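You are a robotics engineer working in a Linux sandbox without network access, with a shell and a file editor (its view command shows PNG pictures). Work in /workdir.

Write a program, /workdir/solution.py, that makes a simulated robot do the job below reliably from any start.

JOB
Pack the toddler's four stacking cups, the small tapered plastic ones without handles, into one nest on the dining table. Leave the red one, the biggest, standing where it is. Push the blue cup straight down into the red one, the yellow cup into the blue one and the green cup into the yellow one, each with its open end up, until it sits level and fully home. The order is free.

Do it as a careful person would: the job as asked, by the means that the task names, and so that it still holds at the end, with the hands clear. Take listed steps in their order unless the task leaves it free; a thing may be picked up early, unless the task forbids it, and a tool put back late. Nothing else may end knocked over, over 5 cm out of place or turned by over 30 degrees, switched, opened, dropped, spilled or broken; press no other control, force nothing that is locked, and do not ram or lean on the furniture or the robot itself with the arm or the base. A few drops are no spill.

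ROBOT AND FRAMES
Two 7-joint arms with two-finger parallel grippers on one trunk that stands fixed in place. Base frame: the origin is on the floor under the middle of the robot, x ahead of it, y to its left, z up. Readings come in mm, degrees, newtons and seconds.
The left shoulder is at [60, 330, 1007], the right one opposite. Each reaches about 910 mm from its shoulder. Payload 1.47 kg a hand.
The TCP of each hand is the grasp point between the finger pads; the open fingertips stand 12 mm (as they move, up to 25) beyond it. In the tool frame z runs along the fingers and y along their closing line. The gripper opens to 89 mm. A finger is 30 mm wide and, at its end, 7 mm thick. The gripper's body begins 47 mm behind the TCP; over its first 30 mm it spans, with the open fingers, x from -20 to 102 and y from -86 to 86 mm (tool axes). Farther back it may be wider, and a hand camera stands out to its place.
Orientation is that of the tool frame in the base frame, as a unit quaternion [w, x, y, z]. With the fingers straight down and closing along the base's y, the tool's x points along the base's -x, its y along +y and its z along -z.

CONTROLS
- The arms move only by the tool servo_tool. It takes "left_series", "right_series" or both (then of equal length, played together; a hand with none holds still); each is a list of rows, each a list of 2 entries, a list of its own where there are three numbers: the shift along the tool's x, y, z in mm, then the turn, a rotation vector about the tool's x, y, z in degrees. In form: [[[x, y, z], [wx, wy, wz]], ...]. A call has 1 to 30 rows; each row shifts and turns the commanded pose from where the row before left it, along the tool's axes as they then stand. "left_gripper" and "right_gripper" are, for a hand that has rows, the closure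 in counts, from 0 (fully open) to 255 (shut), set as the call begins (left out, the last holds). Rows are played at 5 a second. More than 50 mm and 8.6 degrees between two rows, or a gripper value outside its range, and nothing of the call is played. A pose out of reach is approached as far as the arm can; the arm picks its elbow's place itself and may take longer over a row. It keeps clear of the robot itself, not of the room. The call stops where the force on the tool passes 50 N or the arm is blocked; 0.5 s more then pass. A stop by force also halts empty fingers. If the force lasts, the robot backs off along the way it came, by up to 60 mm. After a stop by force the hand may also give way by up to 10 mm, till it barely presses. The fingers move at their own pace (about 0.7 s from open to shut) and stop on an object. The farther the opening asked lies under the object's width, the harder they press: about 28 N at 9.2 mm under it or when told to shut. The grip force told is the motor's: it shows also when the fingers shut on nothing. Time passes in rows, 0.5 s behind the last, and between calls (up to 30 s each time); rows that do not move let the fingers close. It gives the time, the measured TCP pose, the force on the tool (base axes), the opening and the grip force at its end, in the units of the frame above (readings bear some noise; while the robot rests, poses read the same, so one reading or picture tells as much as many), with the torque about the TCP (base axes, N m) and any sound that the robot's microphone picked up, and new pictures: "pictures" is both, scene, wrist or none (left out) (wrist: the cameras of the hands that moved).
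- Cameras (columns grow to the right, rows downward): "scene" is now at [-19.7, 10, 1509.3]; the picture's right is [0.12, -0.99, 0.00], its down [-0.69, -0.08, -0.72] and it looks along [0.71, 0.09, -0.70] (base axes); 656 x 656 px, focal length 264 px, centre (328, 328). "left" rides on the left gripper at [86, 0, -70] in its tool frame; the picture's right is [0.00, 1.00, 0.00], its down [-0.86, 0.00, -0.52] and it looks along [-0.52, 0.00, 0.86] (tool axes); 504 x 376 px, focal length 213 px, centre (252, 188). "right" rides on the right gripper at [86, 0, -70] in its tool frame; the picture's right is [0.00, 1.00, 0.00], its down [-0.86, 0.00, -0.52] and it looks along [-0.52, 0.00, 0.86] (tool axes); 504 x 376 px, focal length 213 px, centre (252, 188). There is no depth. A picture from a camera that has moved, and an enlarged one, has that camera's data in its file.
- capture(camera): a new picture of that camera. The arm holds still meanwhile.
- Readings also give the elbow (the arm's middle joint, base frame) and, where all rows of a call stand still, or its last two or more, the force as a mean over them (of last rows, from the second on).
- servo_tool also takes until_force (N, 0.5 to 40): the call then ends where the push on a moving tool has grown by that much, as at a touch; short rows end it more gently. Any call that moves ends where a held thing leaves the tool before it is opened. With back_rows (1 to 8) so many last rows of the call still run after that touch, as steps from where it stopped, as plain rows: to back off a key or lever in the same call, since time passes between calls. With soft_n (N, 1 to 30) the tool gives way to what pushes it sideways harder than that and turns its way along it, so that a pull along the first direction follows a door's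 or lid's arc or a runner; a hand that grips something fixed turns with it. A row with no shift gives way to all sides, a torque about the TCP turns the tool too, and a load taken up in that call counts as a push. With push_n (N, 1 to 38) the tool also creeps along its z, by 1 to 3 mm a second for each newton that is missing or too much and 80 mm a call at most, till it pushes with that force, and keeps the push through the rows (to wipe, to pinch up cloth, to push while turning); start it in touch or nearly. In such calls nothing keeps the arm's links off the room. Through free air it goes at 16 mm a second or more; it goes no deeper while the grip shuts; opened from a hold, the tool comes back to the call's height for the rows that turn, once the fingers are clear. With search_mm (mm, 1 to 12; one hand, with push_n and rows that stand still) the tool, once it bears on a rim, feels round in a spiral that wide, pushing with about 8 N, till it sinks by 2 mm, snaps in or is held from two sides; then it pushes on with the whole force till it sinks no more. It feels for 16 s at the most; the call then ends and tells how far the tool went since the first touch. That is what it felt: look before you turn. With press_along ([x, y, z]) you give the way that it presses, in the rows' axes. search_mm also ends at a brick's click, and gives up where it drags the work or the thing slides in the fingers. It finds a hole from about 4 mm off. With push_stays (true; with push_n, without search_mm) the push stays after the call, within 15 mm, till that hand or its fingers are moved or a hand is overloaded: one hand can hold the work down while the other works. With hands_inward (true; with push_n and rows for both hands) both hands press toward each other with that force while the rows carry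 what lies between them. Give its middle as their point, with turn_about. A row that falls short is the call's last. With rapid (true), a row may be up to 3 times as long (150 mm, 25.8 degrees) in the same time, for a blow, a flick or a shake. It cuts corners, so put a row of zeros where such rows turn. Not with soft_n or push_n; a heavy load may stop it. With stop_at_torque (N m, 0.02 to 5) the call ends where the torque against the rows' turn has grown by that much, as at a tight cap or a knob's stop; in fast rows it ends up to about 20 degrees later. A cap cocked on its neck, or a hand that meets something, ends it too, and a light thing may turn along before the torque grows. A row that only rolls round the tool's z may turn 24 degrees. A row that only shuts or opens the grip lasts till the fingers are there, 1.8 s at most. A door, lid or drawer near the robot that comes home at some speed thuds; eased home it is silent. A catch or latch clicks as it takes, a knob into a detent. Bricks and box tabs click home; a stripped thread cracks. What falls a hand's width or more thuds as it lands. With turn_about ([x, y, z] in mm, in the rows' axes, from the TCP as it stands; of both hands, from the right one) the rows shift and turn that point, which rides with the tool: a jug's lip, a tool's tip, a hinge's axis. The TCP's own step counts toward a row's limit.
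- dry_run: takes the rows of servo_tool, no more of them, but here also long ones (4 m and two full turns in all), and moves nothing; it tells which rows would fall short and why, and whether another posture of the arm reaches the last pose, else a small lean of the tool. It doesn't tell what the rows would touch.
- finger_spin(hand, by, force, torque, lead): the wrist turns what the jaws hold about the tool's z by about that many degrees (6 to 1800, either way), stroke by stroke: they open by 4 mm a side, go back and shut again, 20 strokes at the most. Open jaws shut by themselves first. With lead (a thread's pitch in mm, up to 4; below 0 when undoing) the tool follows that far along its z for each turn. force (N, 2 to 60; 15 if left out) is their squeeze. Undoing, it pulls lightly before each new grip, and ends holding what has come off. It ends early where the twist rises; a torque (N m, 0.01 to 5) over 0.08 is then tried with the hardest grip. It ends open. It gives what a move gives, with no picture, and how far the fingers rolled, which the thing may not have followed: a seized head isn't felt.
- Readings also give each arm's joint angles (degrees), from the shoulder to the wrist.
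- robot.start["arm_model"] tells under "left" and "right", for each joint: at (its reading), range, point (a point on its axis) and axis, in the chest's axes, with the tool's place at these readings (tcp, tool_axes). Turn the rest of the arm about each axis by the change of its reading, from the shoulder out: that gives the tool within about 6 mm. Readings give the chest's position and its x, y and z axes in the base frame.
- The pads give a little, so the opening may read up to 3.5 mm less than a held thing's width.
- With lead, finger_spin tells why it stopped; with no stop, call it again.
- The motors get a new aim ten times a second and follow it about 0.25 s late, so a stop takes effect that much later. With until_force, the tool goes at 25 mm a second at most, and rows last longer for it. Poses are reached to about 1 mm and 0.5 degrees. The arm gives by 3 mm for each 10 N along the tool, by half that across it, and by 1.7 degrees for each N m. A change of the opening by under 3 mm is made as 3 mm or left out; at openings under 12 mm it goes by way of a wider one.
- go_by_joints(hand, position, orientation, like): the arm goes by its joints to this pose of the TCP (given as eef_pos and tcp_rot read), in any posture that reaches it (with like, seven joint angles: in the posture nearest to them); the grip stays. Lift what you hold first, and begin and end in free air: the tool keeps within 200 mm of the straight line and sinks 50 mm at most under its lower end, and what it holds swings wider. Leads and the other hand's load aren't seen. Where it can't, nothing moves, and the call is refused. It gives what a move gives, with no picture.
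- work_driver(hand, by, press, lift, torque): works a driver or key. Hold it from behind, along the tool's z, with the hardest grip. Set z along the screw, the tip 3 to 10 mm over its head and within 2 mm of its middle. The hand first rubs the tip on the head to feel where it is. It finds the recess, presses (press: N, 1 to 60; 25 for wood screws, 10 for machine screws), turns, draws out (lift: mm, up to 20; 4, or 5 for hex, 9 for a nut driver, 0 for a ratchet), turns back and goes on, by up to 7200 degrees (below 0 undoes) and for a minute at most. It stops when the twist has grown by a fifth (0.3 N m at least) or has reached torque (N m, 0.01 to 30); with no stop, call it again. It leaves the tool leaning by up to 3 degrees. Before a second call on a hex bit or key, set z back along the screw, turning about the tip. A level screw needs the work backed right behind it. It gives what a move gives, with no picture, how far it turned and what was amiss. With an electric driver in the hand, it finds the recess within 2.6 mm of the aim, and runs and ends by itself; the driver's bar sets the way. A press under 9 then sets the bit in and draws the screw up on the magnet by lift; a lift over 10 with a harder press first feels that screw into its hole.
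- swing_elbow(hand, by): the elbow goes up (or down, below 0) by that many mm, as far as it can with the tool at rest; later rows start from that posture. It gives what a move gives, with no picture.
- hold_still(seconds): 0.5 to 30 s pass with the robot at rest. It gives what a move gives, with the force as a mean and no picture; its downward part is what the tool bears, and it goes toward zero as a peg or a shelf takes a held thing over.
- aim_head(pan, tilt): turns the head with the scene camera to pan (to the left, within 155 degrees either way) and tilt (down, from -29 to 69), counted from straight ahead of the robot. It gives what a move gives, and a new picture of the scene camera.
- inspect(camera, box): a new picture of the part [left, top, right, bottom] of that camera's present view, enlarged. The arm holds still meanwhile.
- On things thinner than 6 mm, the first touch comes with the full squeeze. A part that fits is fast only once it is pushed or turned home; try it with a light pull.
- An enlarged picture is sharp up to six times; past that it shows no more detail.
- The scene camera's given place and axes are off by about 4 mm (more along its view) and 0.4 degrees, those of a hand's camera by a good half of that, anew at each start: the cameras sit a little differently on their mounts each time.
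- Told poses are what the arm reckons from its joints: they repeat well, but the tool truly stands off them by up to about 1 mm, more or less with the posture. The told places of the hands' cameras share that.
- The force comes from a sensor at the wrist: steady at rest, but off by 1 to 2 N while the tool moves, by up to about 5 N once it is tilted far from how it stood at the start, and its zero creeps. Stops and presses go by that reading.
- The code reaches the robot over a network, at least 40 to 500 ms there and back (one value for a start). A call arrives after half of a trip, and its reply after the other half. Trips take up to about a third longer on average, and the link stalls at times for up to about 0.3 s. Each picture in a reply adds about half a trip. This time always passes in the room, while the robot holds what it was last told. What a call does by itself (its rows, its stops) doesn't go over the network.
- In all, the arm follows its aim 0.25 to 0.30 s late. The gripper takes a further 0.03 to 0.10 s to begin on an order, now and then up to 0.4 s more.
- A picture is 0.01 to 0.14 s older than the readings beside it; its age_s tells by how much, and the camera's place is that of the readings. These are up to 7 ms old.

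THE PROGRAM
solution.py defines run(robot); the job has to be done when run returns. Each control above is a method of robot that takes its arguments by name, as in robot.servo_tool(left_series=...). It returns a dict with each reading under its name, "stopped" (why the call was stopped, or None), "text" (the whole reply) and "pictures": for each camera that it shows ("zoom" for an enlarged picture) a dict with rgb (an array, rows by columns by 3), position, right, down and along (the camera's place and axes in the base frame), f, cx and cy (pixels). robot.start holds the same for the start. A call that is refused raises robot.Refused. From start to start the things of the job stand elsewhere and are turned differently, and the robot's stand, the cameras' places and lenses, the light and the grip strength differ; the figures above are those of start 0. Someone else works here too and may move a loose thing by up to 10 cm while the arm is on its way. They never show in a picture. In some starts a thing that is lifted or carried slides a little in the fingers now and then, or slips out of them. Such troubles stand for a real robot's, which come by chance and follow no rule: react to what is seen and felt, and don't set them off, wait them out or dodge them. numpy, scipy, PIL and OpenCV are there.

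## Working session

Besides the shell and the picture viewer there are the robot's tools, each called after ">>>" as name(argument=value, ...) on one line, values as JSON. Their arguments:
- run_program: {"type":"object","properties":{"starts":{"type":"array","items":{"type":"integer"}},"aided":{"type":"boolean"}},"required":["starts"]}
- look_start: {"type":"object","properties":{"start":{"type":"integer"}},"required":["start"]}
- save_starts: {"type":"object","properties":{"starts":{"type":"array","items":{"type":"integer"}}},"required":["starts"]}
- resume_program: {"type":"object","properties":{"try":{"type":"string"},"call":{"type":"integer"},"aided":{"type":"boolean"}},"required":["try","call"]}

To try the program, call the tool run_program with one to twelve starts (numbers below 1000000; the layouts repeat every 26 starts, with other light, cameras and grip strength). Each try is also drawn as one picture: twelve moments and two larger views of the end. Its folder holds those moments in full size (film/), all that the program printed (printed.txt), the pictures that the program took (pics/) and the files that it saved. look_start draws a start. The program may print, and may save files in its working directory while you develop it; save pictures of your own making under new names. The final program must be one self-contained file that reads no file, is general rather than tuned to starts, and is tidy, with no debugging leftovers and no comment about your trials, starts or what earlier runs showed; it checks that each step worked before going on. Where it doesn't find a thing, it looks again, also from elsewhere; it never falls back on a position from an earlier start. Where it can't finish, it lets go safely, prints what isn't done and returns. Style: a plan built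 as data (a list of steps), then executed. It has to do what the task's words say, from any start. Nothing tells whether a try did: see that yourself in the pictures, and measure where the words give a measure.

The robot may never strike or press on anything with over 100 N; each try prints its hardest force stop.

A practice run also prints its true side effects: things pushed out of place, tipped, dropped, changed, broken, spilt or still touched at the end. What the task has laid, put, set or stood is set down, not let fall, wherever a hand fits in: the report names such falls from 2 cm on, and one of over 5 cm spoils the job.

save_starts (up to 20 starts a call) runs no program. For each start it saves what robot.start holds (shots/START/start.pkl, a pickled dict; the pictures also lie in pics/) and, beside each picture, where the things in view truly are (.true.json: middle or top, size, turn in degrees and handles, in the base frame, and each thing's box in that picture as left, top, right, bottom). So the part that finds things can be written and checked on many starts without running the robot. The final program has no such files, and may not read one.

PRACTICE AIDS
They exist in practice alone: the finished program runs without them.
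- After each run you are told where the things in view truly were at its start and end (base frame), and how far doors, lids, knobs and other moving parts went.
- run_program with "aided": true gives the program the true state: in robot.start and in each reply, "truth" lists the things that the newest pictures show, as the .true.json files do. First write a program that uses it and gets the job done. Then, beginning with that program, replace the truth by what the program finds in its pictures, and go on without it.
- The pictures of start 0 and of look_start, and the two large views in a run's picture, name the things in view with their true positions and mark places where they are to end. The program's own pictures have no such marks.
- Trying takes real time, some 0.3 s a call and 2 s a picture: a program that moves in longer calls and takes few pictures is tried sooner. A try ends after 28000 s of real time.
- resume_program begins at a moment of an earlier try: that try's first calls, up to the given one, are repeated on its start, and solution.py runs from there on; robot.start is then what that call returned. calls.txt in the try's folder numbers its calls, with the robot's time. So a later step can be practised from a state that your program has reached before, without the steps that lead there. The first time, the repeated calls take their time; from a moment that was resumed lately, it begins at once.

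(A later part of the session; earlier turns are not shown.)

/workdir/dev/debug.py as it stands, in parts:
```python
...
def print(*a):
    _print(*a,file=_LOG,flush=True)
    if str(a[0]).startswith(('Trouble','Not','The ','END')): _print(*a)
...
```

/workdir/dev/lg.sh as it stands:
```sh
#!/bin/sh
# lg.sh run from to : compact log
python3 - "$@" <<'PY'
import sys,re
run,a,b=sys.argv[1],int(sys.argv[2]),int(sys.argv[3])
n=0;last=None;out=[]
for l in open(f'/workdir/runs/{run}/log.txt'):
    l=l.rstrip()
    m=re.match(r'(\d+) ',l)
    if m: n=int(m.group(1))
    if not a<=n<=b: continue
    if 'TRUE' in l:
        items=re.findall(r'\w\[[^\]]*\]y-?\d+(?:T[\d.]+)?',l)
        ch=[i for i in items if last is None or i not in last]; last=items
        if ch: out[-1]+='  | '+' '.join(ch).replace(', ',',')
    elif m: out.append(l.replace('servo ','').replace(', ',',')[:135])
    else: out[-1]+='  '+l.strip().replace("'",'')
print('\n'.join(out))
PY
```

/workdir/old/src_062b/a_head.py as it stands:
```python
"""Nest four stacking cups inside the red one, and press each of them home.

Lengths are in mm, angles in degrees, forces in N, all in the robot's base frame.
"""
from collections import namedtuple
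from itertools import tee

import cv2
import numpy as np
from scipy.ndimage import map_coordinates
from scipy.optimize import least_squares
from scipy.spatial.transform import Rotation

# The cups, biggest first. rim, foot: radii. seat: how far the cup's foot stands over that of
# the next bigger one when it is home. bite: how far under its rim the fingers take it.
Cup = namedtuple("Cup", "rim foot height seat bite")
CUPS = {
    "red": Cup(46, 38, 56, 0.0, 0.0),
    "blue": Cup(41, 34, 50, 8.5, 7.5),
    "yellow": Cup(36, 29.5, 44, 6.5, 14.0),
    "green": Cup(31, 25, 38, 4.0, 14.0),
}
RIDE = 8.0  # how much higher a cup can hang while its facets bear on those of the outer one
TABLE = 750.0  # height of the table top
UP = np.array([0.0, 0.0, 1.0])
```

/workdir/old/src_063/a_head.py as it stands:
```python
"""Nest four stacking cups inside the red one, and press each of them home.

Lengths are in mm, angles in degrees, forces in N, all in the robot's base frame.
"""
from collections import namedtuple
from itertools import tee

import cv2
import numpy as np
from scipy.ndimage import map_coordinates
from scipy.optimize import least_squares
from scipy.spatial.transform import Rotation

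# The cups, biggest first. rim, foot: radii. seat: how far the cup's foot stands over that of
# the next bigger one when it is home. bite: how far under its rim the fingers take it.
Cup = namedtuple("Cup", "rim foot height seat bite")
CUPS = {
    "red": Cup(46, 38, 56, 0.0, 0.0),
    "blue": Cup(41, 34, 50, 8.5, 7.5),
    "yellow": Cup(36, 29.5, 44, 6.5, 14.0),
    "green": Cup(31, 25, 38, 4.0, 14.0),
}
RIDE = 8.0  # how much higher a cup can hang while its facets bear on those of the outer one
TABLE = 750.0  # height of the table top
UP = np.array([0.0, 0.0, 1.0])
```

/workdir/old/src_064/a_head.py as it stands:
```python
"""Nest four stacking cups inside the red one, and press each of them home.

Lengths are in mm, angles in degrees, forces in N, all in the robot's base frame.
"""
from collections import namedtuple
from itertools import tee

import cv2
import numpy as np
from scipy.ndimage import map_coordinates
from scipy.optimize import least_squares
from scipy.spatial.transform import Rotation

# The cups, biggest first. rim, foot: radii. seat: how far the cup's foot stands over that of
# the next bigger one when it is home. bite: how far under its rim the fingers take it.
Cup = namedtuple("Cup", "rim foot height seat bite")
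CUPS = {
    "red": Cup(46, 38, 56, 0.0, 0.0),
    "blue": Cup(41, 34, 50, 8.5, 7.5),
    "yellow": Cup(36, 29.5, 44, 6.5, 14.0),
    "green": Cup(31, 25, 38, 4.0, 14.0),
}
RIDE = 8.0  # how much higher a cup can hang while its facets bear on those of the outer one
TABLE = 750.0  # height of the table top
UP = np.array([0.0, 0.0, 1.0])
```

```bash
cd /workdir && cp old/solution_080.py solution.py && grep -n Trouble runs/082_start201/log.txt; sh dev/lg.sh 082_start201 85 190
```

```text
166:Trouble: the left arm didn't arrive: it fell short.
85 put_into.match_facets l t152.2 [901.9,74.7,833.8] F[-0.6,-0.3,0.6] w75.9 g24.3
86 put_into.match_facets.carry.reach l t153.2 [901.4,74.5,834.3] F[-0.5,-0.1,0.7] w75.9 g24.7
87 put_into.match_facets l t155.7 [901.7,74.7,827.6] F[-0.6,-0.3,1.4] w75.9 g24.5 TOUCH
88 put_into.match_facets l t157.3 [901.5,73.8,835.1] F[-0.8,0.0,0.4] w75.9 g24.5
89 put_into.match_facets.carry.reach l t158.2 [901.3,74.4,835.0] F[-0.7,-0.2,0.4] w75.9 g24.2
90 put_into.match_facets l t161.0 [902.1,74.1,827.6] F[-0.6,0.0,1.6] w75.9 g24.9 TOUCH
91 put_into.match_facets l t161.8 [900.6,75.0,833.1] F[-0.4,0.1,0.2] w75.9 g24.6
92 put_into.match_facets.carry.reach l t162.8 [901.3,74.9,833.9] F[-0.5,-0.1,0.3] w75.9 g24.2
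93 put_into.match_facets l t165.4 [901.4,74.3,827.6] F[-0.3,0.0,1.3] w75.9 g25.1 TOUCH
94 put_into.match_facets l t166.1 [901.1,75.1,833.8] F[-0.4,0.1,0.4] w75.9 g25.0
95 put_into.match_facets.carry.reach l t167.1 [900.9,75.6,834.1] F[-0.4,0.2,0.2] w75.9 g24.7
96 put_into.lower l t167.9 [901.0,75.4,832.9] F[-0.5,-0.1,0.7] w75.9 g25.2
97 put_into.lower l t169.4 [901.7,74.8,827.5] F[-0.6,-0.3,1.8] w75.9 g24.7 TOUCH
98 put_into.let_go l t171.0 [901.4,75.2,827.9] F[-0.6,0.0,1.3] w88.8 g0.1
99 put_into.rise.reach l t172.2 [901.2,75.7,879.6] F[-0.5,-0.2,1.2] w88.8 g0.3
100 press_down.push_points.approach.reach l t173.3 [901.2,75.3,879.8] F[-0.9,-0.1,1.3] w88.8 g0.0  see [red, blue, yellow, green] [903.8  74.4] 0.96
101 push_home.press_down.gauge.feel l t175.3 [786.3,78.7,880.5] F[-0.6,0.0,1.2] w0.0 g18.5
102 press_down.gauge.feel.lower l t180.7 [786.8,79.1,780.0] F[-0.7,0.0,1.3] w0.0 g18.0
103 press_down.gauge.feel.lower l t182.0 [786.6,79.5,775.7] F[-0.6,-0.2,1.9] w0.0 g18.0 TOUCH
104 press_down.gauge.rise.reach l t183.4 [785.7,79.3,879.5] F[-0.6,0.0,1.5] w0.0 g18.5
105 push_home.press_down.feel l t185.1 [879.7,43.4,879.8] F[-0.8,0.0,1.2] w0.0 g18.4
106 push_home.press_down.feel.lower l t187.2 [880.3,43.5,844.1] F[-0.8,0.1,1.7] w0.0 g17.9
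107 push_home.press_down.feel.lower l t189.2 [879.7,42.5,836.4] F[-0.7,-0.2,2.1] w0.0 g18.1 TOUCH
108 push_home.press_down.press l t190.3 [879.7,43.6,838.4] F[-0.6,0.0,1.3] w0.0 g18.6
109 push_home.press_down.press l t193.9 [878.1,43.0,835.3] F[-0.9,0.5,3.2] w0.0 g19.1 TOUCH
110 push_home.press_down.press l t194.9 [879.8,42.9,839.3] F[-0.7,0.0,1.2] w0.0 g18.3
111 push_home.press_down.feel.lower l t196.5 [880.0,42.9,835.4] F[-1.0,0.4,2.3] w0.0 g18.1 TOUCH
112 push_home.press_down.rise.reach l t197.2 [877.4,42.8,875.4] F[-0.8,0.2,0.0] w0.0 g17.6
113 push_home.press_down.feel l t198.8 [900.2,113.3,880.1] F[-0.7,0.0,1.4] w0.0 g18.2
114 push_home.press_down.feel.lower l t201.0 [900.7,112.9,843.1] F[-0.6,0.0,1.5] w0.0 g18.2
115 push_home.press_down.feel.lower l t202.9 [901.7,113.0,836.1] F[-0.5,0.3,2.3] w0.0 g18.1 TOUCH
116 push_home.press_down.press l t204.1 [901.3,112.8,838.1] F[-0.7,0.1,1.4] w0.0 g18.3
117 push_home.press_down.press l t207.9 [900.1,114.0,834.5] F[-1.0,-0.6,3.1] w0.0 g18.4 TOUCH
118 push_home.press_down.press l t208.9 [902.0,113.2,838.7] F[-0.7,-0.1,1.3] w0.0 g18.3
119 push_home.press_down.feel.lower l t210.5 [901.9,113.2,834.8] F[-0.6,0.0,2.2] w0.0 g18.1 TOUCH
120 push_home.press_down.rise.reach l t211.5 [898.7,113.7,879.5] F[-0.6,-0.1,1.3] w0.0 g18.1
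121 push_home.press_down.feel l t213.1 [877.3,44.1,881.0] F[-0.7,0.2,1.3] w0.0 g18.8
122 push_home.press_down.feel.lower l t215.1 [879.1,43.7,844.4] F[-0.8,-0.1,1.4] w0.0 g18.5
123 push_home.press_down.feel.lower l t217.1 [880.0,43.4,836.1] F[-0.5,0.0,2.3] w0.0 g18.4 TOUCH
124 push_home.press_down.press l t218.3 [880.1,43.3,837.8] F[-0.7,-0.2,1.5] w0.0 g18.6
125 push_home.press_down.press l t221.9 [878.6,42.5,834.4] F[-0.9,0.5,3.1] w0.0 g18.0 TOUCH
126 push_home.press_down.press l t222.9 [878.9,43.2,838.4] F[-0.7,-0.3,1.5] w0.0 g18.2
127 push_home.press_down.feel.lower l t224.3 [880.4,43.2,834.4] F[-0.9,0.0,2.4] w0.0 g18.1 TOUCH
128 push_home.press_down.rise.reach l t225.5 [875.2,44.6,879.6] F[-0.9,-0.1,1.4] w0.0 g17.8
129 push_home.press_down.feel l t227.1 [897.0,115.1,879.2] F[-0.7,0.0,1.6] w0.0 g17.7
130 push_home.press_down.feel.lower l t229.1 [899.8,113.6,843.0] F[-0.7,-0.1,1.7] w0.0 g18.5
131 push_home.press_down.feel.lower l t231.2 [900.9,113.3,834.3] F[-0.2,0.2,2.5] w0.0 g18.3 TOUCH
132 push_home.press_down.press l t232.4 [900.9,113.6,836.3] F[-0.7,-0.1,1.5] w0.0 g18.5
133 push_home.press_down.press l t236.0 [900.5,113.6,832.8] F[-1.3,0.0,3.0] w0.0 g18.8 TOUCH
134 push_home.press_down.press l t237.2 [900.4,113.9,836.7] F[-0.6,-0.2,1.5] w0.0 g18.3
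135 push_home.press_down.feel.lower l t238.8 [901.7,113.4,833.2] F[-0.6,-0.2,2.6] w0.0 g18.1 TOUCH
136 push_home.press_down.rise.reach l t239.9 [894.9,115.6,879.4] F[-0.7,-0.1,1.6] w0.0 g18.0
137 push_home.press_down.feel l t241.5 [873.4,45.8,879.6] F[-0.8,0.0,1.6] w0.0 g17.5
138 push_home.press_down.feel.lower l t243.5 [877.8,43.9,844.1] F[-0.6,-0.1,1.5] w0.0 g17.9
139 push_home.press_down.feel.lower l t245.7 [879.4,43.9,834.0] F[-0.9,-0.3,2.0] w0.0 g17.7 TOUCH
140 push_home.press_down.press l t246.9 [879.4,43.8,836.8] F[-0.9,-0.3,1.4] w0.0 g18.1
141 push_home.press_down.press l t250.4 [878.4,43.0,832.3] F[-0.8,0.5,2.9] w0.0 g18.9 TOUCH
142 push_home.press_down.press l t251.5 [878.9,44.1,837.3] F[-0.9,-0.1,1.6] w0.0 g18.1
143 push_home.press_down.feel.lower l t253.2 [880.1,43.3,832.6] F[-1.0,-0.3,2.0] w0.0 g18.4 TOUCH
144 push_home.press_down.rise.reach l t254.3 [872.7,46.2,879.0] F[-0.8,-0.2,1.3] w0.0 g17.8
145 push_home.press_down.rise.reach l t255.9 [872.8,46.2,879.1] F[-0.9,-0.1,1.3] w0.0 g18.3
146 push_home.press_down.feel l t257.5 [894.1,116.7,878.7] F[-0.8,-0.2,1.6] w0.0 g18.3
147 push_home.press_down.feel l t259.1 [894.1,116.6,878.7] F[-0.8,-0.2,1.6] w0.0 g18.3  Trouble: the left arm didnt arrive: it fell short.
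148 recover.rise.reach l t259.9 [894.2,116.4,879.9] F[-0.8,-0.3,1.4] w0.0 g18.5
149 survey.park l t262.1 [612.1,281.9,980.0] F[-0.3,-0.3,2.2] w0.0 g18.2
150 go_by survey.park.swing l t265.2 [329.3,450.1,1079.9] F[0.1,0.1,0.5] w0.0 g18.3 J[-29.9,-52.1,-1.2,144.8,9.9,70.0,-33.0]
151 aim_h survey.<genexpr>.views
152 inspe survey.<genexpr>.views  see [red] [894.4  64.9] 0.52  see [red, blue] [894.4  64.9] 0.52  see [red, blue, yellow] [894.4  64.9] 0.52  see [red, blue, yellow, green] [894.4  64.9] 0.52
153 press_down.push_points.approach.reach l t271.3 [903.9,74.1,879.8] F[-0.7,-0.2,1.5] w88.8 g0.0  see [red, blue, yellow, green] [905.3  68. ] 0.94
154 press_down.push_points.approach.reach l t272.6 [905.5,69.1,880.2] F[-0.6,-0.3,1.3] w88.8 g0.1  see [red, blue, yellow, green] [905.6  68.1] 0.98
155 push_home.press_down.feel l t274.2 [882.0,37.2,879.7] F[-0.7,-0.2,1.3] w0.0 g20.3
156 push_home.press_down.feel.lower l t276.2 [882.1,37.2,844.7] F[-0.6,-0.2,1.7] w0.0 g20.2
157 push_home.press_down.feel.lower l t278.4 [882.2,37.4,834.7] F[-0.7,0.4,2.0] w0.0 g20.4 TOUCH
158 push_home.press_down.press l t279.6 [882.1,37.5,836.8] F[-0.7,-0.1,1.3] w0.0 g19.7
159 push_home.press_down.press l t283.2 [880.0,36.7,834.0] F[-0.8,0.3,2.8] w0.0 g20.2 TOUCH
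160 push_home.press_down.press l t284.2 [882.0,37.6,837.1] F[-0.8,-0.1,1.5] w0.0 g20.1
161 push_home.press_down.feel.lower l t285.8 [882.4,37.6,833.9] F[-0.8,0.0,1.9] w0.0 g20.2 TOUCH
162 push_home.press_down.rise.reach l t286.9 [880.6,38.7,880.2] F[-0.7,-0.1,1.4] w0.0 g20.3
163 push_home.press_down.feel l t288.5 [901.6,107.5,880.9] F[-0.6,-0.3,1.5] w0.0 g20.2
164 push_home.press_down.feel.lower l t290.5 [903.2,107.1,844.4] F[-0.5,-0.2,1.6] w0.0 g20.2
165 push_home.press_down.feel.lower l t292.7 [903.3,107.5,833.6] F[-0.4,-0.1,2.3] w0.0 g20.1 TOUCH
166 push_home.press_down.press l t293.9 [903.2,107.5,835.6] F[-0.5,-0.2,1.5] w0.0 g20.3
167 push_home.press_down.press l t297.6 [902.1,107.7,832.6] F[-1.0,-0.7,3.4] w0.0 g20.3 TOUCH
168 push_home.press_down.press l t298.6 [904.1,108.5,836.6] F[-0.7,-0.2,1.4] w0.0 g20.2
169 push_home.press_down.feel.lower l t300.2 [903.9,107.7,832.6] F[-0.6,-0.3,2.3] w0.0 g20.4 TOUCH
170 push_home.press_down.rise.reach l t301.2 [900.6,109.3,878.7] F[-0.7,-0.3,1.6] w0.0 g20.1
171 push_home.press_down.feel l t302.8 [878.5,38.9,880.0] F[-0.5,-0.1,1.3] w0.0 g20.5
172 push_home.press_down.feel.lower l t304.8 [880.5,38.1,843.2] F[-0.6,-0.3,1.7] w0.0 g19.7
173 push_home.press_down.feel.lower l t307.1 [881.1,37.6,832.6] F[-0.7,-0.2,2.5] w0.0 g20.1 TOUCH
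174 push_home.press_down.press l t308.3 [881.1,37.6,834.5] F[-0.9,-0.3,1.5] w0.0 g20.8
175 push_home.press_down.press l t311.9 [879.8,37.8,831.3] F[-0.7,0.3,2.6] w0.0 g19.1 TOUCH
176 push_home.press_down.press l t312.9 [881.2,37.9,835.0] F[-0.8,-0.2,1.6] w0.0 g20.7
177 push_home.press_down.feel.lower l t314.6 [881.3,37.5,831.6] F[-0.7,-0.1,2.6] w0.0 g20.1 TOUCH
178 push_home.press_down.rise.reach l t315.7 [876.6,38.5,879.3] F[-0.6,-0.1,1.6] w0.0 g20.3
179 push_home.press_down.feel l t317.2 [898.8,108.5,879.8] F[-0.6,-0.4,1.5] w0.0 g20.6
180 push_home.press_down.feel.lower l t319.4 [902.6,106.8,843.6] F[-0.7,-0.2,1.6] w0.0 g20.2
181 push_home.press_down.feel.lower l t321.9 [903.8,106.8,831.1] F[-0.6,-0.2,2.5] w0.0 g20.5 TOUCH
182 push_home.press_down.press l t323.1 [903.4,106.8,833.0] F[-0.7,-0.2,1.6] w0.0 g19.9
183 push_home.press_down.press l t326.6 [903.2,107.1,830.4] F[-1.3,-0.3,3.4] w0.0 g20.5 TOUCH
184 push_home.press_down.press l t327.4 [903.8,107.4,833.6] F[-0.4,-0.4,1.4] w0.0 g19.7
185 push_home.press_down.feel.lower l t328.8 [904.1,107.3,830.4] F[-0.7,-0.1,2.7] w0.0 g20.4 TOUCH
186 push_home.press_down.rise.reach l t330.0 [897.4,109.6,878.9] F[-0.7,-0.1,1.6] w0.0 g20.5
187 survey.park l t332.1 [601.7,284.1,934.7] F[-0.6,-0.1,1.5] w0.0 g20.2
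188 go_by survey.park.swing l t335.4 [330.0,450.3,1080.2] F[0.0,0.3,0.4] w0.0 g20.5 J[-30.0,-51.9,-1.1,144.7,9.9,70.0,-32.5]
189 aim_h survey.<genexpr>.views
190 inspe survey.<genexpr>.views  see [red] [895.3  60.4] 0.52  see [red, blue] [895.3  60.4] 0.52  see [red, blue, yellow] [895.3  60.4] 0.52  see [red, blue, yellow, green] [895.3  60.4] 0.52  The four cups are nested and pressed home.  END
```

```bash
cd /workdir && sed -n 172,204p runs/081_start193/calls.txt | awk '{printf "%s:%s(%.1f) ", $1,$2,$2-p; p=$2}'; echo; sed -n 1,60p src/a_head.py; ls runs/081_start193/film; sh dev/lg.sh 082_start193 140 197
```

```text
172:350.9(350.9) 173:352.3(1.4) 174:356.4(4.1) 175:358.4(2.0) 176:360.1(1.7) 177:361.4(1.3) 178:363.9(2.5) 179:366.2(2.3) 180:368.5(2.3) 181:369.9(1.4) 182:373.5(3.6) 183:374.7(1.2) 184:376.4(1.7) 185:377.8(1.4) 186:379.2(1.4) 187:381.2(2.0) 188:383.6(2.4) 189:385.2(1.6) 190:387.0(1.8) 191:388.9(1.9) 192:390.1(1.2) 193:391.6(1.5) 194:393.5(1.9) 195:395.8(2.3) 196:398.1(2.3) 197:399.5(1.4) 198:404.2(4.7) 199:406.4(2.2) 200:408.2(1.8) 201:411.8(3.6) 202:415.1(3.3) 203:416.4(1.3) 204:416.9(0.5) 
"""Pack four stacking cups into one nest where the red one stands, and press each cup home.

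Lengths are in mm, angles in degrees, forces in N, all in the robot's base frame.
"""
from collections import namedtuple
from contextlib import suppress
from itertools import product, tee

import cv2
import numpy as np
from scipy.ndimage import map_coordinates
from scipy.optimize import least_squares
from scipy.spatial.transform import Rotation

# The cups, biggest first. rim, foot: radii. seat: how far the cup's foot stands over that of
# the next bigger one when it is home. bite: how far under its rim the fingers take it.
Cup = namedtuple("Cup", "rim foot height seat bite")
CUPS = {
    "red": Cup(46, 38, 56, 0.0, 0.0),
    "blue": Cup(41, 34, 50, 8.5, 7.5),
    "yellow": Cup(36, 29.5, 44, 6.5, 14.0),
    "green": Cup(31, 25, 38, 4.0, 14.0),
}
RIDE = 8.0  # how much higher a cup can hang while its facets bear on those of the outer one
TABLE = 750.0  # height of the table top
UP = np.array([0.0, 0.0, 1.0])

Pose = namedtuple("Pose", "middle frame")  # of a cup, whose mouth faces along the frame's z


def standing(name, place):
    """The pose of a cup that stands at this place on the table."""
    return Pose(np.array([*place, TABLE + CUPS[name].height / 2]), np.eye(3))
00_0s.png
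01_20s.png
02_58s.png
03_86s.png
04_126s.png
05_158s.png
06_217s.png
07_253s.png
08_356s.png
09_439s.png
10_574s.png
11_576s.png
140 push_home.press_down.press l t282.9 [858.6,38.9,837.0] F[-0.4,-0.2,0.3] w0.0 g22.9
141 push_home.press_down.press l t286.8 [856.2,40.0,834.6] F[-0.5,-0.2,1.4] w0.0 g23.0 TOUCH
142 push_home.press_down.press l t288.1 [858.3,38.9,837.5] F[-0.6,0.1,0.2] w0.0 g22.6
143 push_home.press_down.feel.lower l t289.7 [859.2,39.2,834.7] F[-0.3,0.1,1.1] w0.0 g22.8 TOUCH
144 push_home.press_down.rise.reach l t290.9 [857.6,39.2,879.5] F[-0.4,0.0,-0.1] w0.0 g23.0
145 press_down.push_points.approach.reach l t292.3 [852.8,6.5,881.0] F[-0.4,0.2,0.2] w88.8 g0.0  see [red, blue, yellow, green] [854.5   6.3] 0.96
146 push_home.press_down.feel l t294.2 [834.3,-14.9,880.2] F[-0.5,-0.2,0.1] w0.0 g23.0
147 push_home.press_down.feel.lower l t296.5 [836.1,-15.1,844.4] F[-0.5,0.0,0.4] w0.0 g22.7
148 push_home.press_down.feel.lower l t298.6 [836.0,-14.8,834.5] F[-0.5,-0.1,1.1] w0.0 g22.7 TOUCH
149 push_home.press_down.press l t300.1 [835.9,-14.7,836.5] F[-0.4,-0.1,0.3] w0.0 g23.0
150 push_home.press_down.press l t304.1 [834.4,-14.9,832.0] F[-0.5,0.1,2.4] w0.0 g22.8 TOUCH
151 push_home.press_down.press l t305.3 [835.7,-15.0,837.1] F[-0.5,-0.1,-0.1] w0.0 g22.9
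152 push_home.press_down.feel.lower l t307.2 [836.2,-15.0,832.3] F[-0.6,-0.2,0.8] w0.0 g22.6 TOUCH
153 push_home.press_down.rise.reach l t308.5 [834.5,-13.9,879.8] F[-0.3,-0.1,0.3] w0.0 g23.1
154 push_home.press_down.feel l t310.4 [853.7,35.0,880.6] F[-0.3,0.0,0.2] w0.0 g22.5
155 push_home.press_down.feel.lower l t312.6 [855.1,35.0,844.4] F[-0.4,-0.1,0.4] w0.0 g23.3
156 push_home.press_down.feel.lower l t315.1 [856.0,34.5,834.1] F[-0.2,-0.3,0.9] w0.0 g22.8 TOUCH
157 push_home.press_down.press l t316.5 [855.2,34.7,836.1] F[-0.3,-0.1,0.1] w0.0 g22.4
158 push_home.press_down.press l t320.1 [855.2,34.7,834.0] F[-1.0,0.5,2.9] w0.0 g23.0 TOUCH
159 push_home.press_down.press l t321.1 [856.1,34.9,836.3] F[-0.3,0.1,0.2] w0.0 g22.4
160 push_home.press_down.feel.lower l t322.8 [856.4,34.8,834.4] F[-0.5,-0.2,0.7] w0.0 g22.5 TOUCH
161 push_home.press_down.rise.reach l t324.1 [854.1,35.6,880.0] F[-0.5,-0.1,0.1] w0.0 g22.8
162 push_home.press_down.feel l t326.0 [833.4,-14.3,879.9] F[-0.5,-0.2,0.1] w0.0 g23.0
163 push_home.press_down.feel.lower l t328.3 [835.3,-15.1,843.7] F[-0.4,0.2,0.0] w0.0 g22.6
164 push_home.press_down.feel.lower l t330.9 [835.4,-14.7,832.4] F[-0.4,-0.1,0.8] w0.0 g22.4 TOUCH
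165 push_home.press_down.press l t332.4 [835.3,-14.7,834.4] F[-0.6,0.1,0.2] w0.0 g22.7
166 push_home.press_down.press l t336.2 [834.6,-14.9,832.0] F[-0.4,-0.1,2.5] w0.0 g22.6 TOUCH
167 push_home.press_down.press l t337.2 [835.4,-13.9,834.7] F[-0.5,0.1,0.2] w0.0 g22.2
168 push_home.press_down.feel.lower l t338.8 [835.5,-14.3,832.3] F[-0.6,-0.1,1.1] w0.0 g22.9 TOUCH
169 push_home.press_down.rise.reach l t340.2 [833.6,-13.4,880.1] F[-0.5,0.1,0.1] w0.0 g23.3
170 push_home.press_down.feel l t342.0 [853.9,34.5,880.0] F[-0.4,-0.1,0.0] w0.0 g22.3
171 push_home.press_down.feel.lower l t344.2 [855.1,33.8,843.2] F[-0.3,-0.1,0.2] w0.0 g23.3
172 push_home.press_down.feel.lower l t346.6 [856.4,34.0,834.1] F[-0.6,-0.3,0.7] w0.0 g23.3 TOUCH
173 push_home.press_down.press l t348.1 [855.4,34.3,836.4] F[-0.4,0.0,0.2] w0.0 g22.7
174 push_home.press_down.press l t351.9 [855.1,34.6,833.6] F[-1.2,0.1,1.8] w0.0 g22.8 TOUCH
175 push_home.press_down.press l t352.9 [856.2,34.9,836.1] F[-0.6,-0.1,0.1] w0.0 g23.0
176 push_home.press_down.feel.lower l t354.6 [857.4,34.0,833.8] F[-0.5,-0.1,1.2] w0.0 g22.5 TOUCH
177 push_home.press_down.rise.reach l t356.0 [853.4,35.5,879.3] F[-0.5,0.0,0.2] w0.0 g22.7
178 push_home.press_down.feel l t357.8 [832.0,-13.5,879.9] F[-0.6,0.0,0.2] w0.0 g22.7
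179 push_home.press_down.feel.lower l t360.1 [834.2,-13.9,843.3] F[-0.4,0.0,0.4] w0.0 g22.9
180 push_home.press_down.feel.lower l t362.7 [835.4,-15.0,832.2] F[-0.8,0.1,1.1] w0.0 g22.4 TOUCH
181 push_home.press_down.press l t364.1 [835.3,-14.6,834.1] F[-0.6,0.0,0.1] w0.0 g22.9
182 push_home.press_down.press l t367.8 [834.2,-14.6,831.6] F[-0.7,0.1,2.7] w0.0 g22.8 TOUCH
183 push_home.press_down.press l t368.9 [835.4,-14.2,834.3] F[-0.5,0.1,0.0] w0.0 g22.4
184 push_home.press_down.feel.lower l t370.5 [835.7,-14.8,832.1] F[-0.4,-0.1,0.9] w0.0 g23.2 TOUCH
185 push_home.press_down.rise.reach l t371.9 [832.4,-13.6,880.0] F[-0.4,0.1,0.1] w0.0 g23.3
186 push_home.press_down.feel l t373.7 [852.8,35.6,880.3] F[-0.5,-0.2,0.2] w0.0 g22.4
187 push_home.press_down.feel.lower l t376.0 [854.9,34.8,844.0] F[-0.5,0.0,0.4] w0.0 g22.8
188 push_home.press_down.feel.lower l t378.5 [856.2,34.1,833.9] F[-0.6,0.0,0.8] w0.0 g22.9 TOUCH
189 push_home.press_down.press l t379.9 [856.0,34.4,835.3] F[-0.6,0.1,0.0] w0.0 g22.6
190 push_home.press_down.press l t383.5 [855.3,34.7,833.7] F[-0.5,0.0,2.5] w0.0 g23.0 TOUCH
191 push_home.press_down.press l t384.6 [855.3,33.4,836.1] F[-0.6,0.1,0.3] w0.0 g22.6
192 push_home.press_down.feel.lower l t386.4 [855.9,33.7,833.7] F[-0.5,0.1,1.0] w0.0 g23.5 TOUCH
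193 push_home.press_down.rise.reach l t387.6 [852.7,35.2,879.2] F[-0.3,0.2,-0.3] w0.0 g22.5
194 survey.park l t390.1 [585.3,246.4,960.8] F[-0.7,-0.4,0.1] w0.0 g22.4
195 go_by survey.park.swing l t393.0 [329.8,450.2,1080.1] F[-0.1,0.2,-0.1] w0.0 g22.7 J[-29.7,-52.1,-1.3,144.8,9.7,69.9,-32.8]
196 aim_h survey.<genexpr>.views
197 inspe survey.<genexpr>.views  see [red] [866.    2.9] 0.42  see [red, blue] [865.9   2.9] 0.44  see [red, blue, yellow] [865.9   2.9] 0.44  see [red, blue, yellow, green] [865.9   2.9] 0.44  The four cups are nested and pressed home.  END
```

```bash
cd /workdir && grep -c "reach its force" runs/*/printed.txt | grep -v ":0"; ls runs | wc -l; python3 - <<'E'
import glob,re,numpy as np
out=[]
for f in sorted(glob.glob('runs/0[5-8]*/log.txt')):
    P=[]
    for l in open(f):
        m=re.search(r"see \['red', 'blue', 'yellow', 'green'\] \[\s*([-\d.]+)\s+([-\d.]+)\s*\] ([\d.]+)",l)
        if m and float(m.group(3))>0.85: P.append((float(m.group(1)),float(m.group(2))))
    if len(P)>1:
        P=np.array(P); d=np.linalg.norm(P-P[0],axis=1).max()
        if d>3: out.append((f.split('/')[1],P[0].round(),(P[-1]-P[0]).round(1),len(P)))
for o in out: print(o)
E
ls; cat notes* 2>/dev/null | head -50; ls old
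```

```text
runs/034_start0/printed.txt:1
runs/034_start2/printed.txt:3
runs/049_start32/printed.txt:1
runs/049_start33/printed.txt:2
runs/081_start193/printed.txt:1
236
('062_start86', array([738., 172.]), array([1.7, 4.1]), 2)
('075_start144', array([770.,  78.]), array([-19.8,  -2.9]), 210)
('082_start201', array([904.,  74.]), array([ 1.8, -6.3]), 3)
__pycache__
dev
old
pics
runs
shots
solution.py
src
start0
solution_064.py
solution_080.py
src_043
src_049
src_059
src_062b
src_063
src_064
src_079
```

```bash
cd /workdir && grep -l "def press" old/*.py dev/*.py | head -30; for f in dev/t?.py; do echo "== $f"; head -5 $f; done; cat dev/ed.py dev/seed.py dev/inject.py
```

```text
old/solution_064.py
old/solution_080.py
== dev/t1.py
import sys,time; sys.path.insert(0,'dev')
from data import *
exec(open('src/a_head.py').read()+open('src/b_see.py').read())
D=load(); ALL=((400,-400),(1050,550))
for s,d in D.items():
== dev/t2.py
import sys,time; sys.path.insert(0,'dev')
from data import *
from lib0 import q2R
exec(open('src/a_head.py').read()+open('src/b_see.py').read())
D=load(); E={}
== dev/t3.py
import sys,time; sys.path.insert(0,'dev')
from data import *
from lib0 import q2R
exec(open('src/a_head.py').read()+open('src/b_see.py').read())
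D=load(); E=pickle.load(open('dev/E.pkl','rb')); t=[]
== dev/t4.py
import sys,time; sys.path.insert(0,'dev')
from data import *
from lib0 import q2R
exec(open('src/a_head.py').read()+open('src/b_see.py').read()+open('src/c_cal.py').read())
D=load(); E=pickle.load(open('dev/E.pkl','rb')); res=[]; dif=[]
== dev/t5.py
import sys; sys.path.insert(0,'dev')
from seen import *
S=[s for s in seen('runs/03[12]_start*/seen.pkl') if len(s[2])==4]
print(len(S))
tiles=[]
== dev/t6.py
import sys; sys.path.insert(0,'dev'); sys.path.insert(0,'.')
from seen import *
import solution as S_
from solution import *
S=[s for s in seen('runs/03[12]_start*/seen.pkl') if len(s[2])==4]
== dev/t7.py
import sys; sys.path.insert(0,'dev'); sys.path.insert(0,'.')
from data import *
from solution import *
import glob
def radii(z,name,place,n=720):
== dev/t8.py
import sys; sys.path.insert(0,'/workdir/dev')
from seen import *
exec(open('/workdir/src/a_head.py').read()+open('/workdir/src/b_see.py').read())
S=seen('/workdir/runs/043_start*/seen.pkl')
print(len(S))
== dev/t9.py
import pickle,glob,sys,numpy as np
exec(open('src/a_head.py').read()+open('src/b_see.py').read())
from collections import defaultdict
R=defaultdict(list)
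for f in sorted(glob.glob('runs/05[89]*/seen.pkl')+glob.glob('runs/06*/seen.pkl')+glob.glob('runs/049*/seen.pkl')):
def sub(path, a, b, n=1):
    s=open(path).read()
    assert s.count(a)==n,(path,a,s.count(a))
    open(path,'w').write(s.replace(a,b))
def cut(path,a,b,new):
    s=open(path).read()
    i=s.index(a); j=s.index(b,i)
    open(path,'w').write(s[:i]+new+s[j:])
H='src/a_head.py'; B='src/b_see.py'; J='src/e_job.py'; A='src/d_arm.py'

# ======== SEED (resume)
_init=Job.__init__
def _seed(self,robot):
    _init(self,robot)
    r=robot.aim_head(pan=5,tilt=45)
    T={{92:'red',82:'blue',72:'yellow',62:'green'}.get(int(round(max(t['size'])))):t for t in r['truth'] if t['name']=='stacking cup'}
    self.places={n:np.array(T[n]['centre'][:2] if n in T else (700.,0.))+(0 if n=='red' else 20) for n in CUPS}
    self.in_doubt=True
Job.__init__=_seed
PLAN=PLAN[:2]
ROUNDS=3
Job.undone=lambda s:[]

# ======== DROP INJECTION
_INJ={}
_carry=Job.carry
def _inj_carry(self,place,lift,axes=None,**o):
    name=self.arm.held
    if name in _INJ and lift>60 and distance(self.arm.aim,self.grip_pose(name,place,lift,self.arm.axes))>60 and any(distance(place,p)<1 for n,p in self.places.items() if n!=name):
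        f=_INJ.pop(name); a=self.places[name]
        _carry(self,a+f*(place-a),lift)
        print('Not: inject drop',name,round(f,2),'left',round((1-f)*distance(a,place)))
        arm=self.arm
        arm.reach(arm.aim+[*((place-a)*0.08),0],opening=OPEN,step=5,rest=3)
        self.check_hold()
    return _carry(self,place,lift,axes,**o)
Job.carry=_inj_carry
_run2=run
def run(robot):
    rng=np.random.default_rng(int(robot.start['pictures']['scene']['rgb'].astype(np.int64).sum()))
    _INJ[['yellow','green'][rng.integers(2)]]=rng.uniform(0.35,0.8)
    _INJ['blue']=rng.uniform(0.3,0.72)
    _run2(robot)
```

```bash
cd /workdir && ls runs | awk -F_ '{print $1}' | uniq -c | awk '{printf "%s(%s) ", $2,$1}'; echo; for r in $(ls runs | awk -F_ '!s[$1]++' | head -34); do echo "== $r: $(grep -o 'def [a-z_]*' runs/$r/solution.py | sed 's/def //' | grep -i -E 'press|push|feel|seat|home|rim' | tr '\n' ' ') :: $(head -3 runs/$r/solution.py | tr '\n' ' ' | cut -c1-100)"; done
```

```text
002(1) 003(1) 004(1) 005(1) 006(1) 007(1) 008(1) 009(1) 010(1) 011(1) 012(1) 013(1) 014(1) 015(1) 016(1) 017(1) 018(1) 019(1) 020(1) 021(1) 022(1) 023(1) 024(1) 025(1) 026(1) 027(1) 028(1) 029(1) 030(12) 031(1) 032(4) 033(6) 034(4) 035(1) 036(1) 037(1) 038(1) 039(1) 040(1) 041(4) 042(6) 043(12) 044(2) 045(1) 046(1) 047(4) 048(4) 049(4) 050(1) 051(1) 052(1) 053(1) 054(1) 055(1) 056(1) 057(1) 058(6) 059(9) 060(1) 061(1) 062(12) 063(12) 064(12) 065(1) 066(1) 067(12) 068(1) 069(1) 070(1) 071(1) 072(1) 073(1) 074(8) 075(6) 076(6) 077(1) 078(1) 079(8) 080(12) 081(12) 082(2) 
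== 002_start0:  :: import numpy as np, cv2, pickle from scipy.spatial.transform import Rotation as Rot SH={'left':np.ar
== 003_start0:  :: import numpy as np, cv2, pickle from scipy.spatial.transform import Rotation as Rot SH={'left':np.ar
== 004_start0:  :: import numpy as np, cv2, pickle from scipy.spatial.transform import Rotation as Rot SH={'left':np.ar
== 005_start0:  :: import numpy as np, cv2, pickle from scipy.spatial.transform import Rotation as Rot SH={'left':np.ar
== 006_start0:  :: import numpy as np, cv2, pickle from scipy.spatial.transform import Rotation as Rot SH={'left':np.ar
== 007_start0:  :: import numpy as np, cv2, pickle from scipy.spatial.transform import Rotation as Rot SH={'left':np.ar
== 008_start0:  :: import numpy as np, cv2, pickle from scipy.spatial.transform import Rotation as Rot SH={'left':np.ar
== 009_start0:  :: import numpy as np, cv2, pickle from scipy.spatial.transform import Rotation as Rot SH={'left':np.ar
== 010_start9:  :: import numpy as np, cv2, pickle from scipy.spatial.transform import Rotation as Rot SH={'left':np.ar
== 011_start0:  :: def run(robot):     robot.hold_still(seconds=1) 
== 012_start0:  :: def run(robot):     robot.hold_still(seconds=1) 
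== 013_start0:  :: def run(robot):     robot.hold_still(seconds=1) 
== 014_start9:  :: def run(robot):     robot.hold_still(seconds=1) 
== 015_start9:  :: def run(robot):     robot.hold_still(seconds=1) 
== 016_start9:  :: def run(robot):     robot.hold_still(seconds=1) 
== 017_start9: push  :: import numpy as np, cv2, pickle from scipy.spatial.transform import Rotation as Rot SH={'left':np.ar
== 018_start9: push  :: import numpy as np, cv2, pickle from scipy.spatial.transform import Rotation as Rot SH={'left':np.ar
== 019_start9: rim push  :: import numpy as np, cv2, pickle from scipy.spatial.transform import Rotation as Rot SH={'left':np.ar
== 020_start9: rim push  :: import numpy as np, cv2, pickle from scipy.spatial.transform import Rotation as Rot SH={'left':np.ar
== 021_start9: rim push  :: import numpy as np, cv2, pickle from scipy.spatial.transform import Rotation as Rot SH={'left':np.ar
== 022_start9:  :: import numpy as np, cv2, pickle from scipy.spatial.transform import Rotation as Rot SH={'left':np.ar
== 023_start9:  :: import numpy as np, cv2, pickle from scipy.spatial.transform import Rotation as Rot SH={'left':np.ar
== 024_start9:  :: import numpy as np, cv2, pickle from scipy.spatial.transform import Rotation as Rot SH={'left':np.ar
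== 025_start9:  :: import numpy as np, cv2, pickle from scipy.spatial.transform import Rotation as Rot SH={'left':np.ar
== 026_start9: rim push  :: import numpy as np, cv2, pickle from scipy.spatial.transform import Rotation as Rot SH={'left':np.ar
== 027_start9: rim push  :: import numpy as np, cv2, pickle from scipy.spatial.transform import Rotation as Rot SH={'left':np.ar
== 028_start9: rim push push  :: import numpy as np, cv2, pickle from scipy.spatial.transform import Rotation as Rot SH={'left':np.ar
== 029_start9:  :: import numpy as np, cv2, pickle from scipy.spatial.transform import Rotation as Rot SH={'left':np.ar
== 030_start0:  :: import numpy as np, cv2, pickle from scipy.spatial.transform import Rotation as Rot SH={'left':np.ar
== 031_start0: press rim_height feel push_home  :: """Nest four stacking cups inside the red one, and press each of them home.  Lengths are in mm, angl
== 032_start0: press rim_height feel push_home  :: """Nest four stacking cups inside the red one, and press each of them home.  Lengths are in mm, angl
== 033_start2: press rim_height feel push_home  :: """Nest four stacking cups inside the red one, and press each of them home.  Lengths are in mm, angl
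== 034_start0: press rim_height feel push_home  :: """Nest four stacking cups inside the red one, and press each of them home.  Lengths are in mm, angl
== 035_start1:  :: def run(robot):     robot.hold_still(seconds=2) 
```

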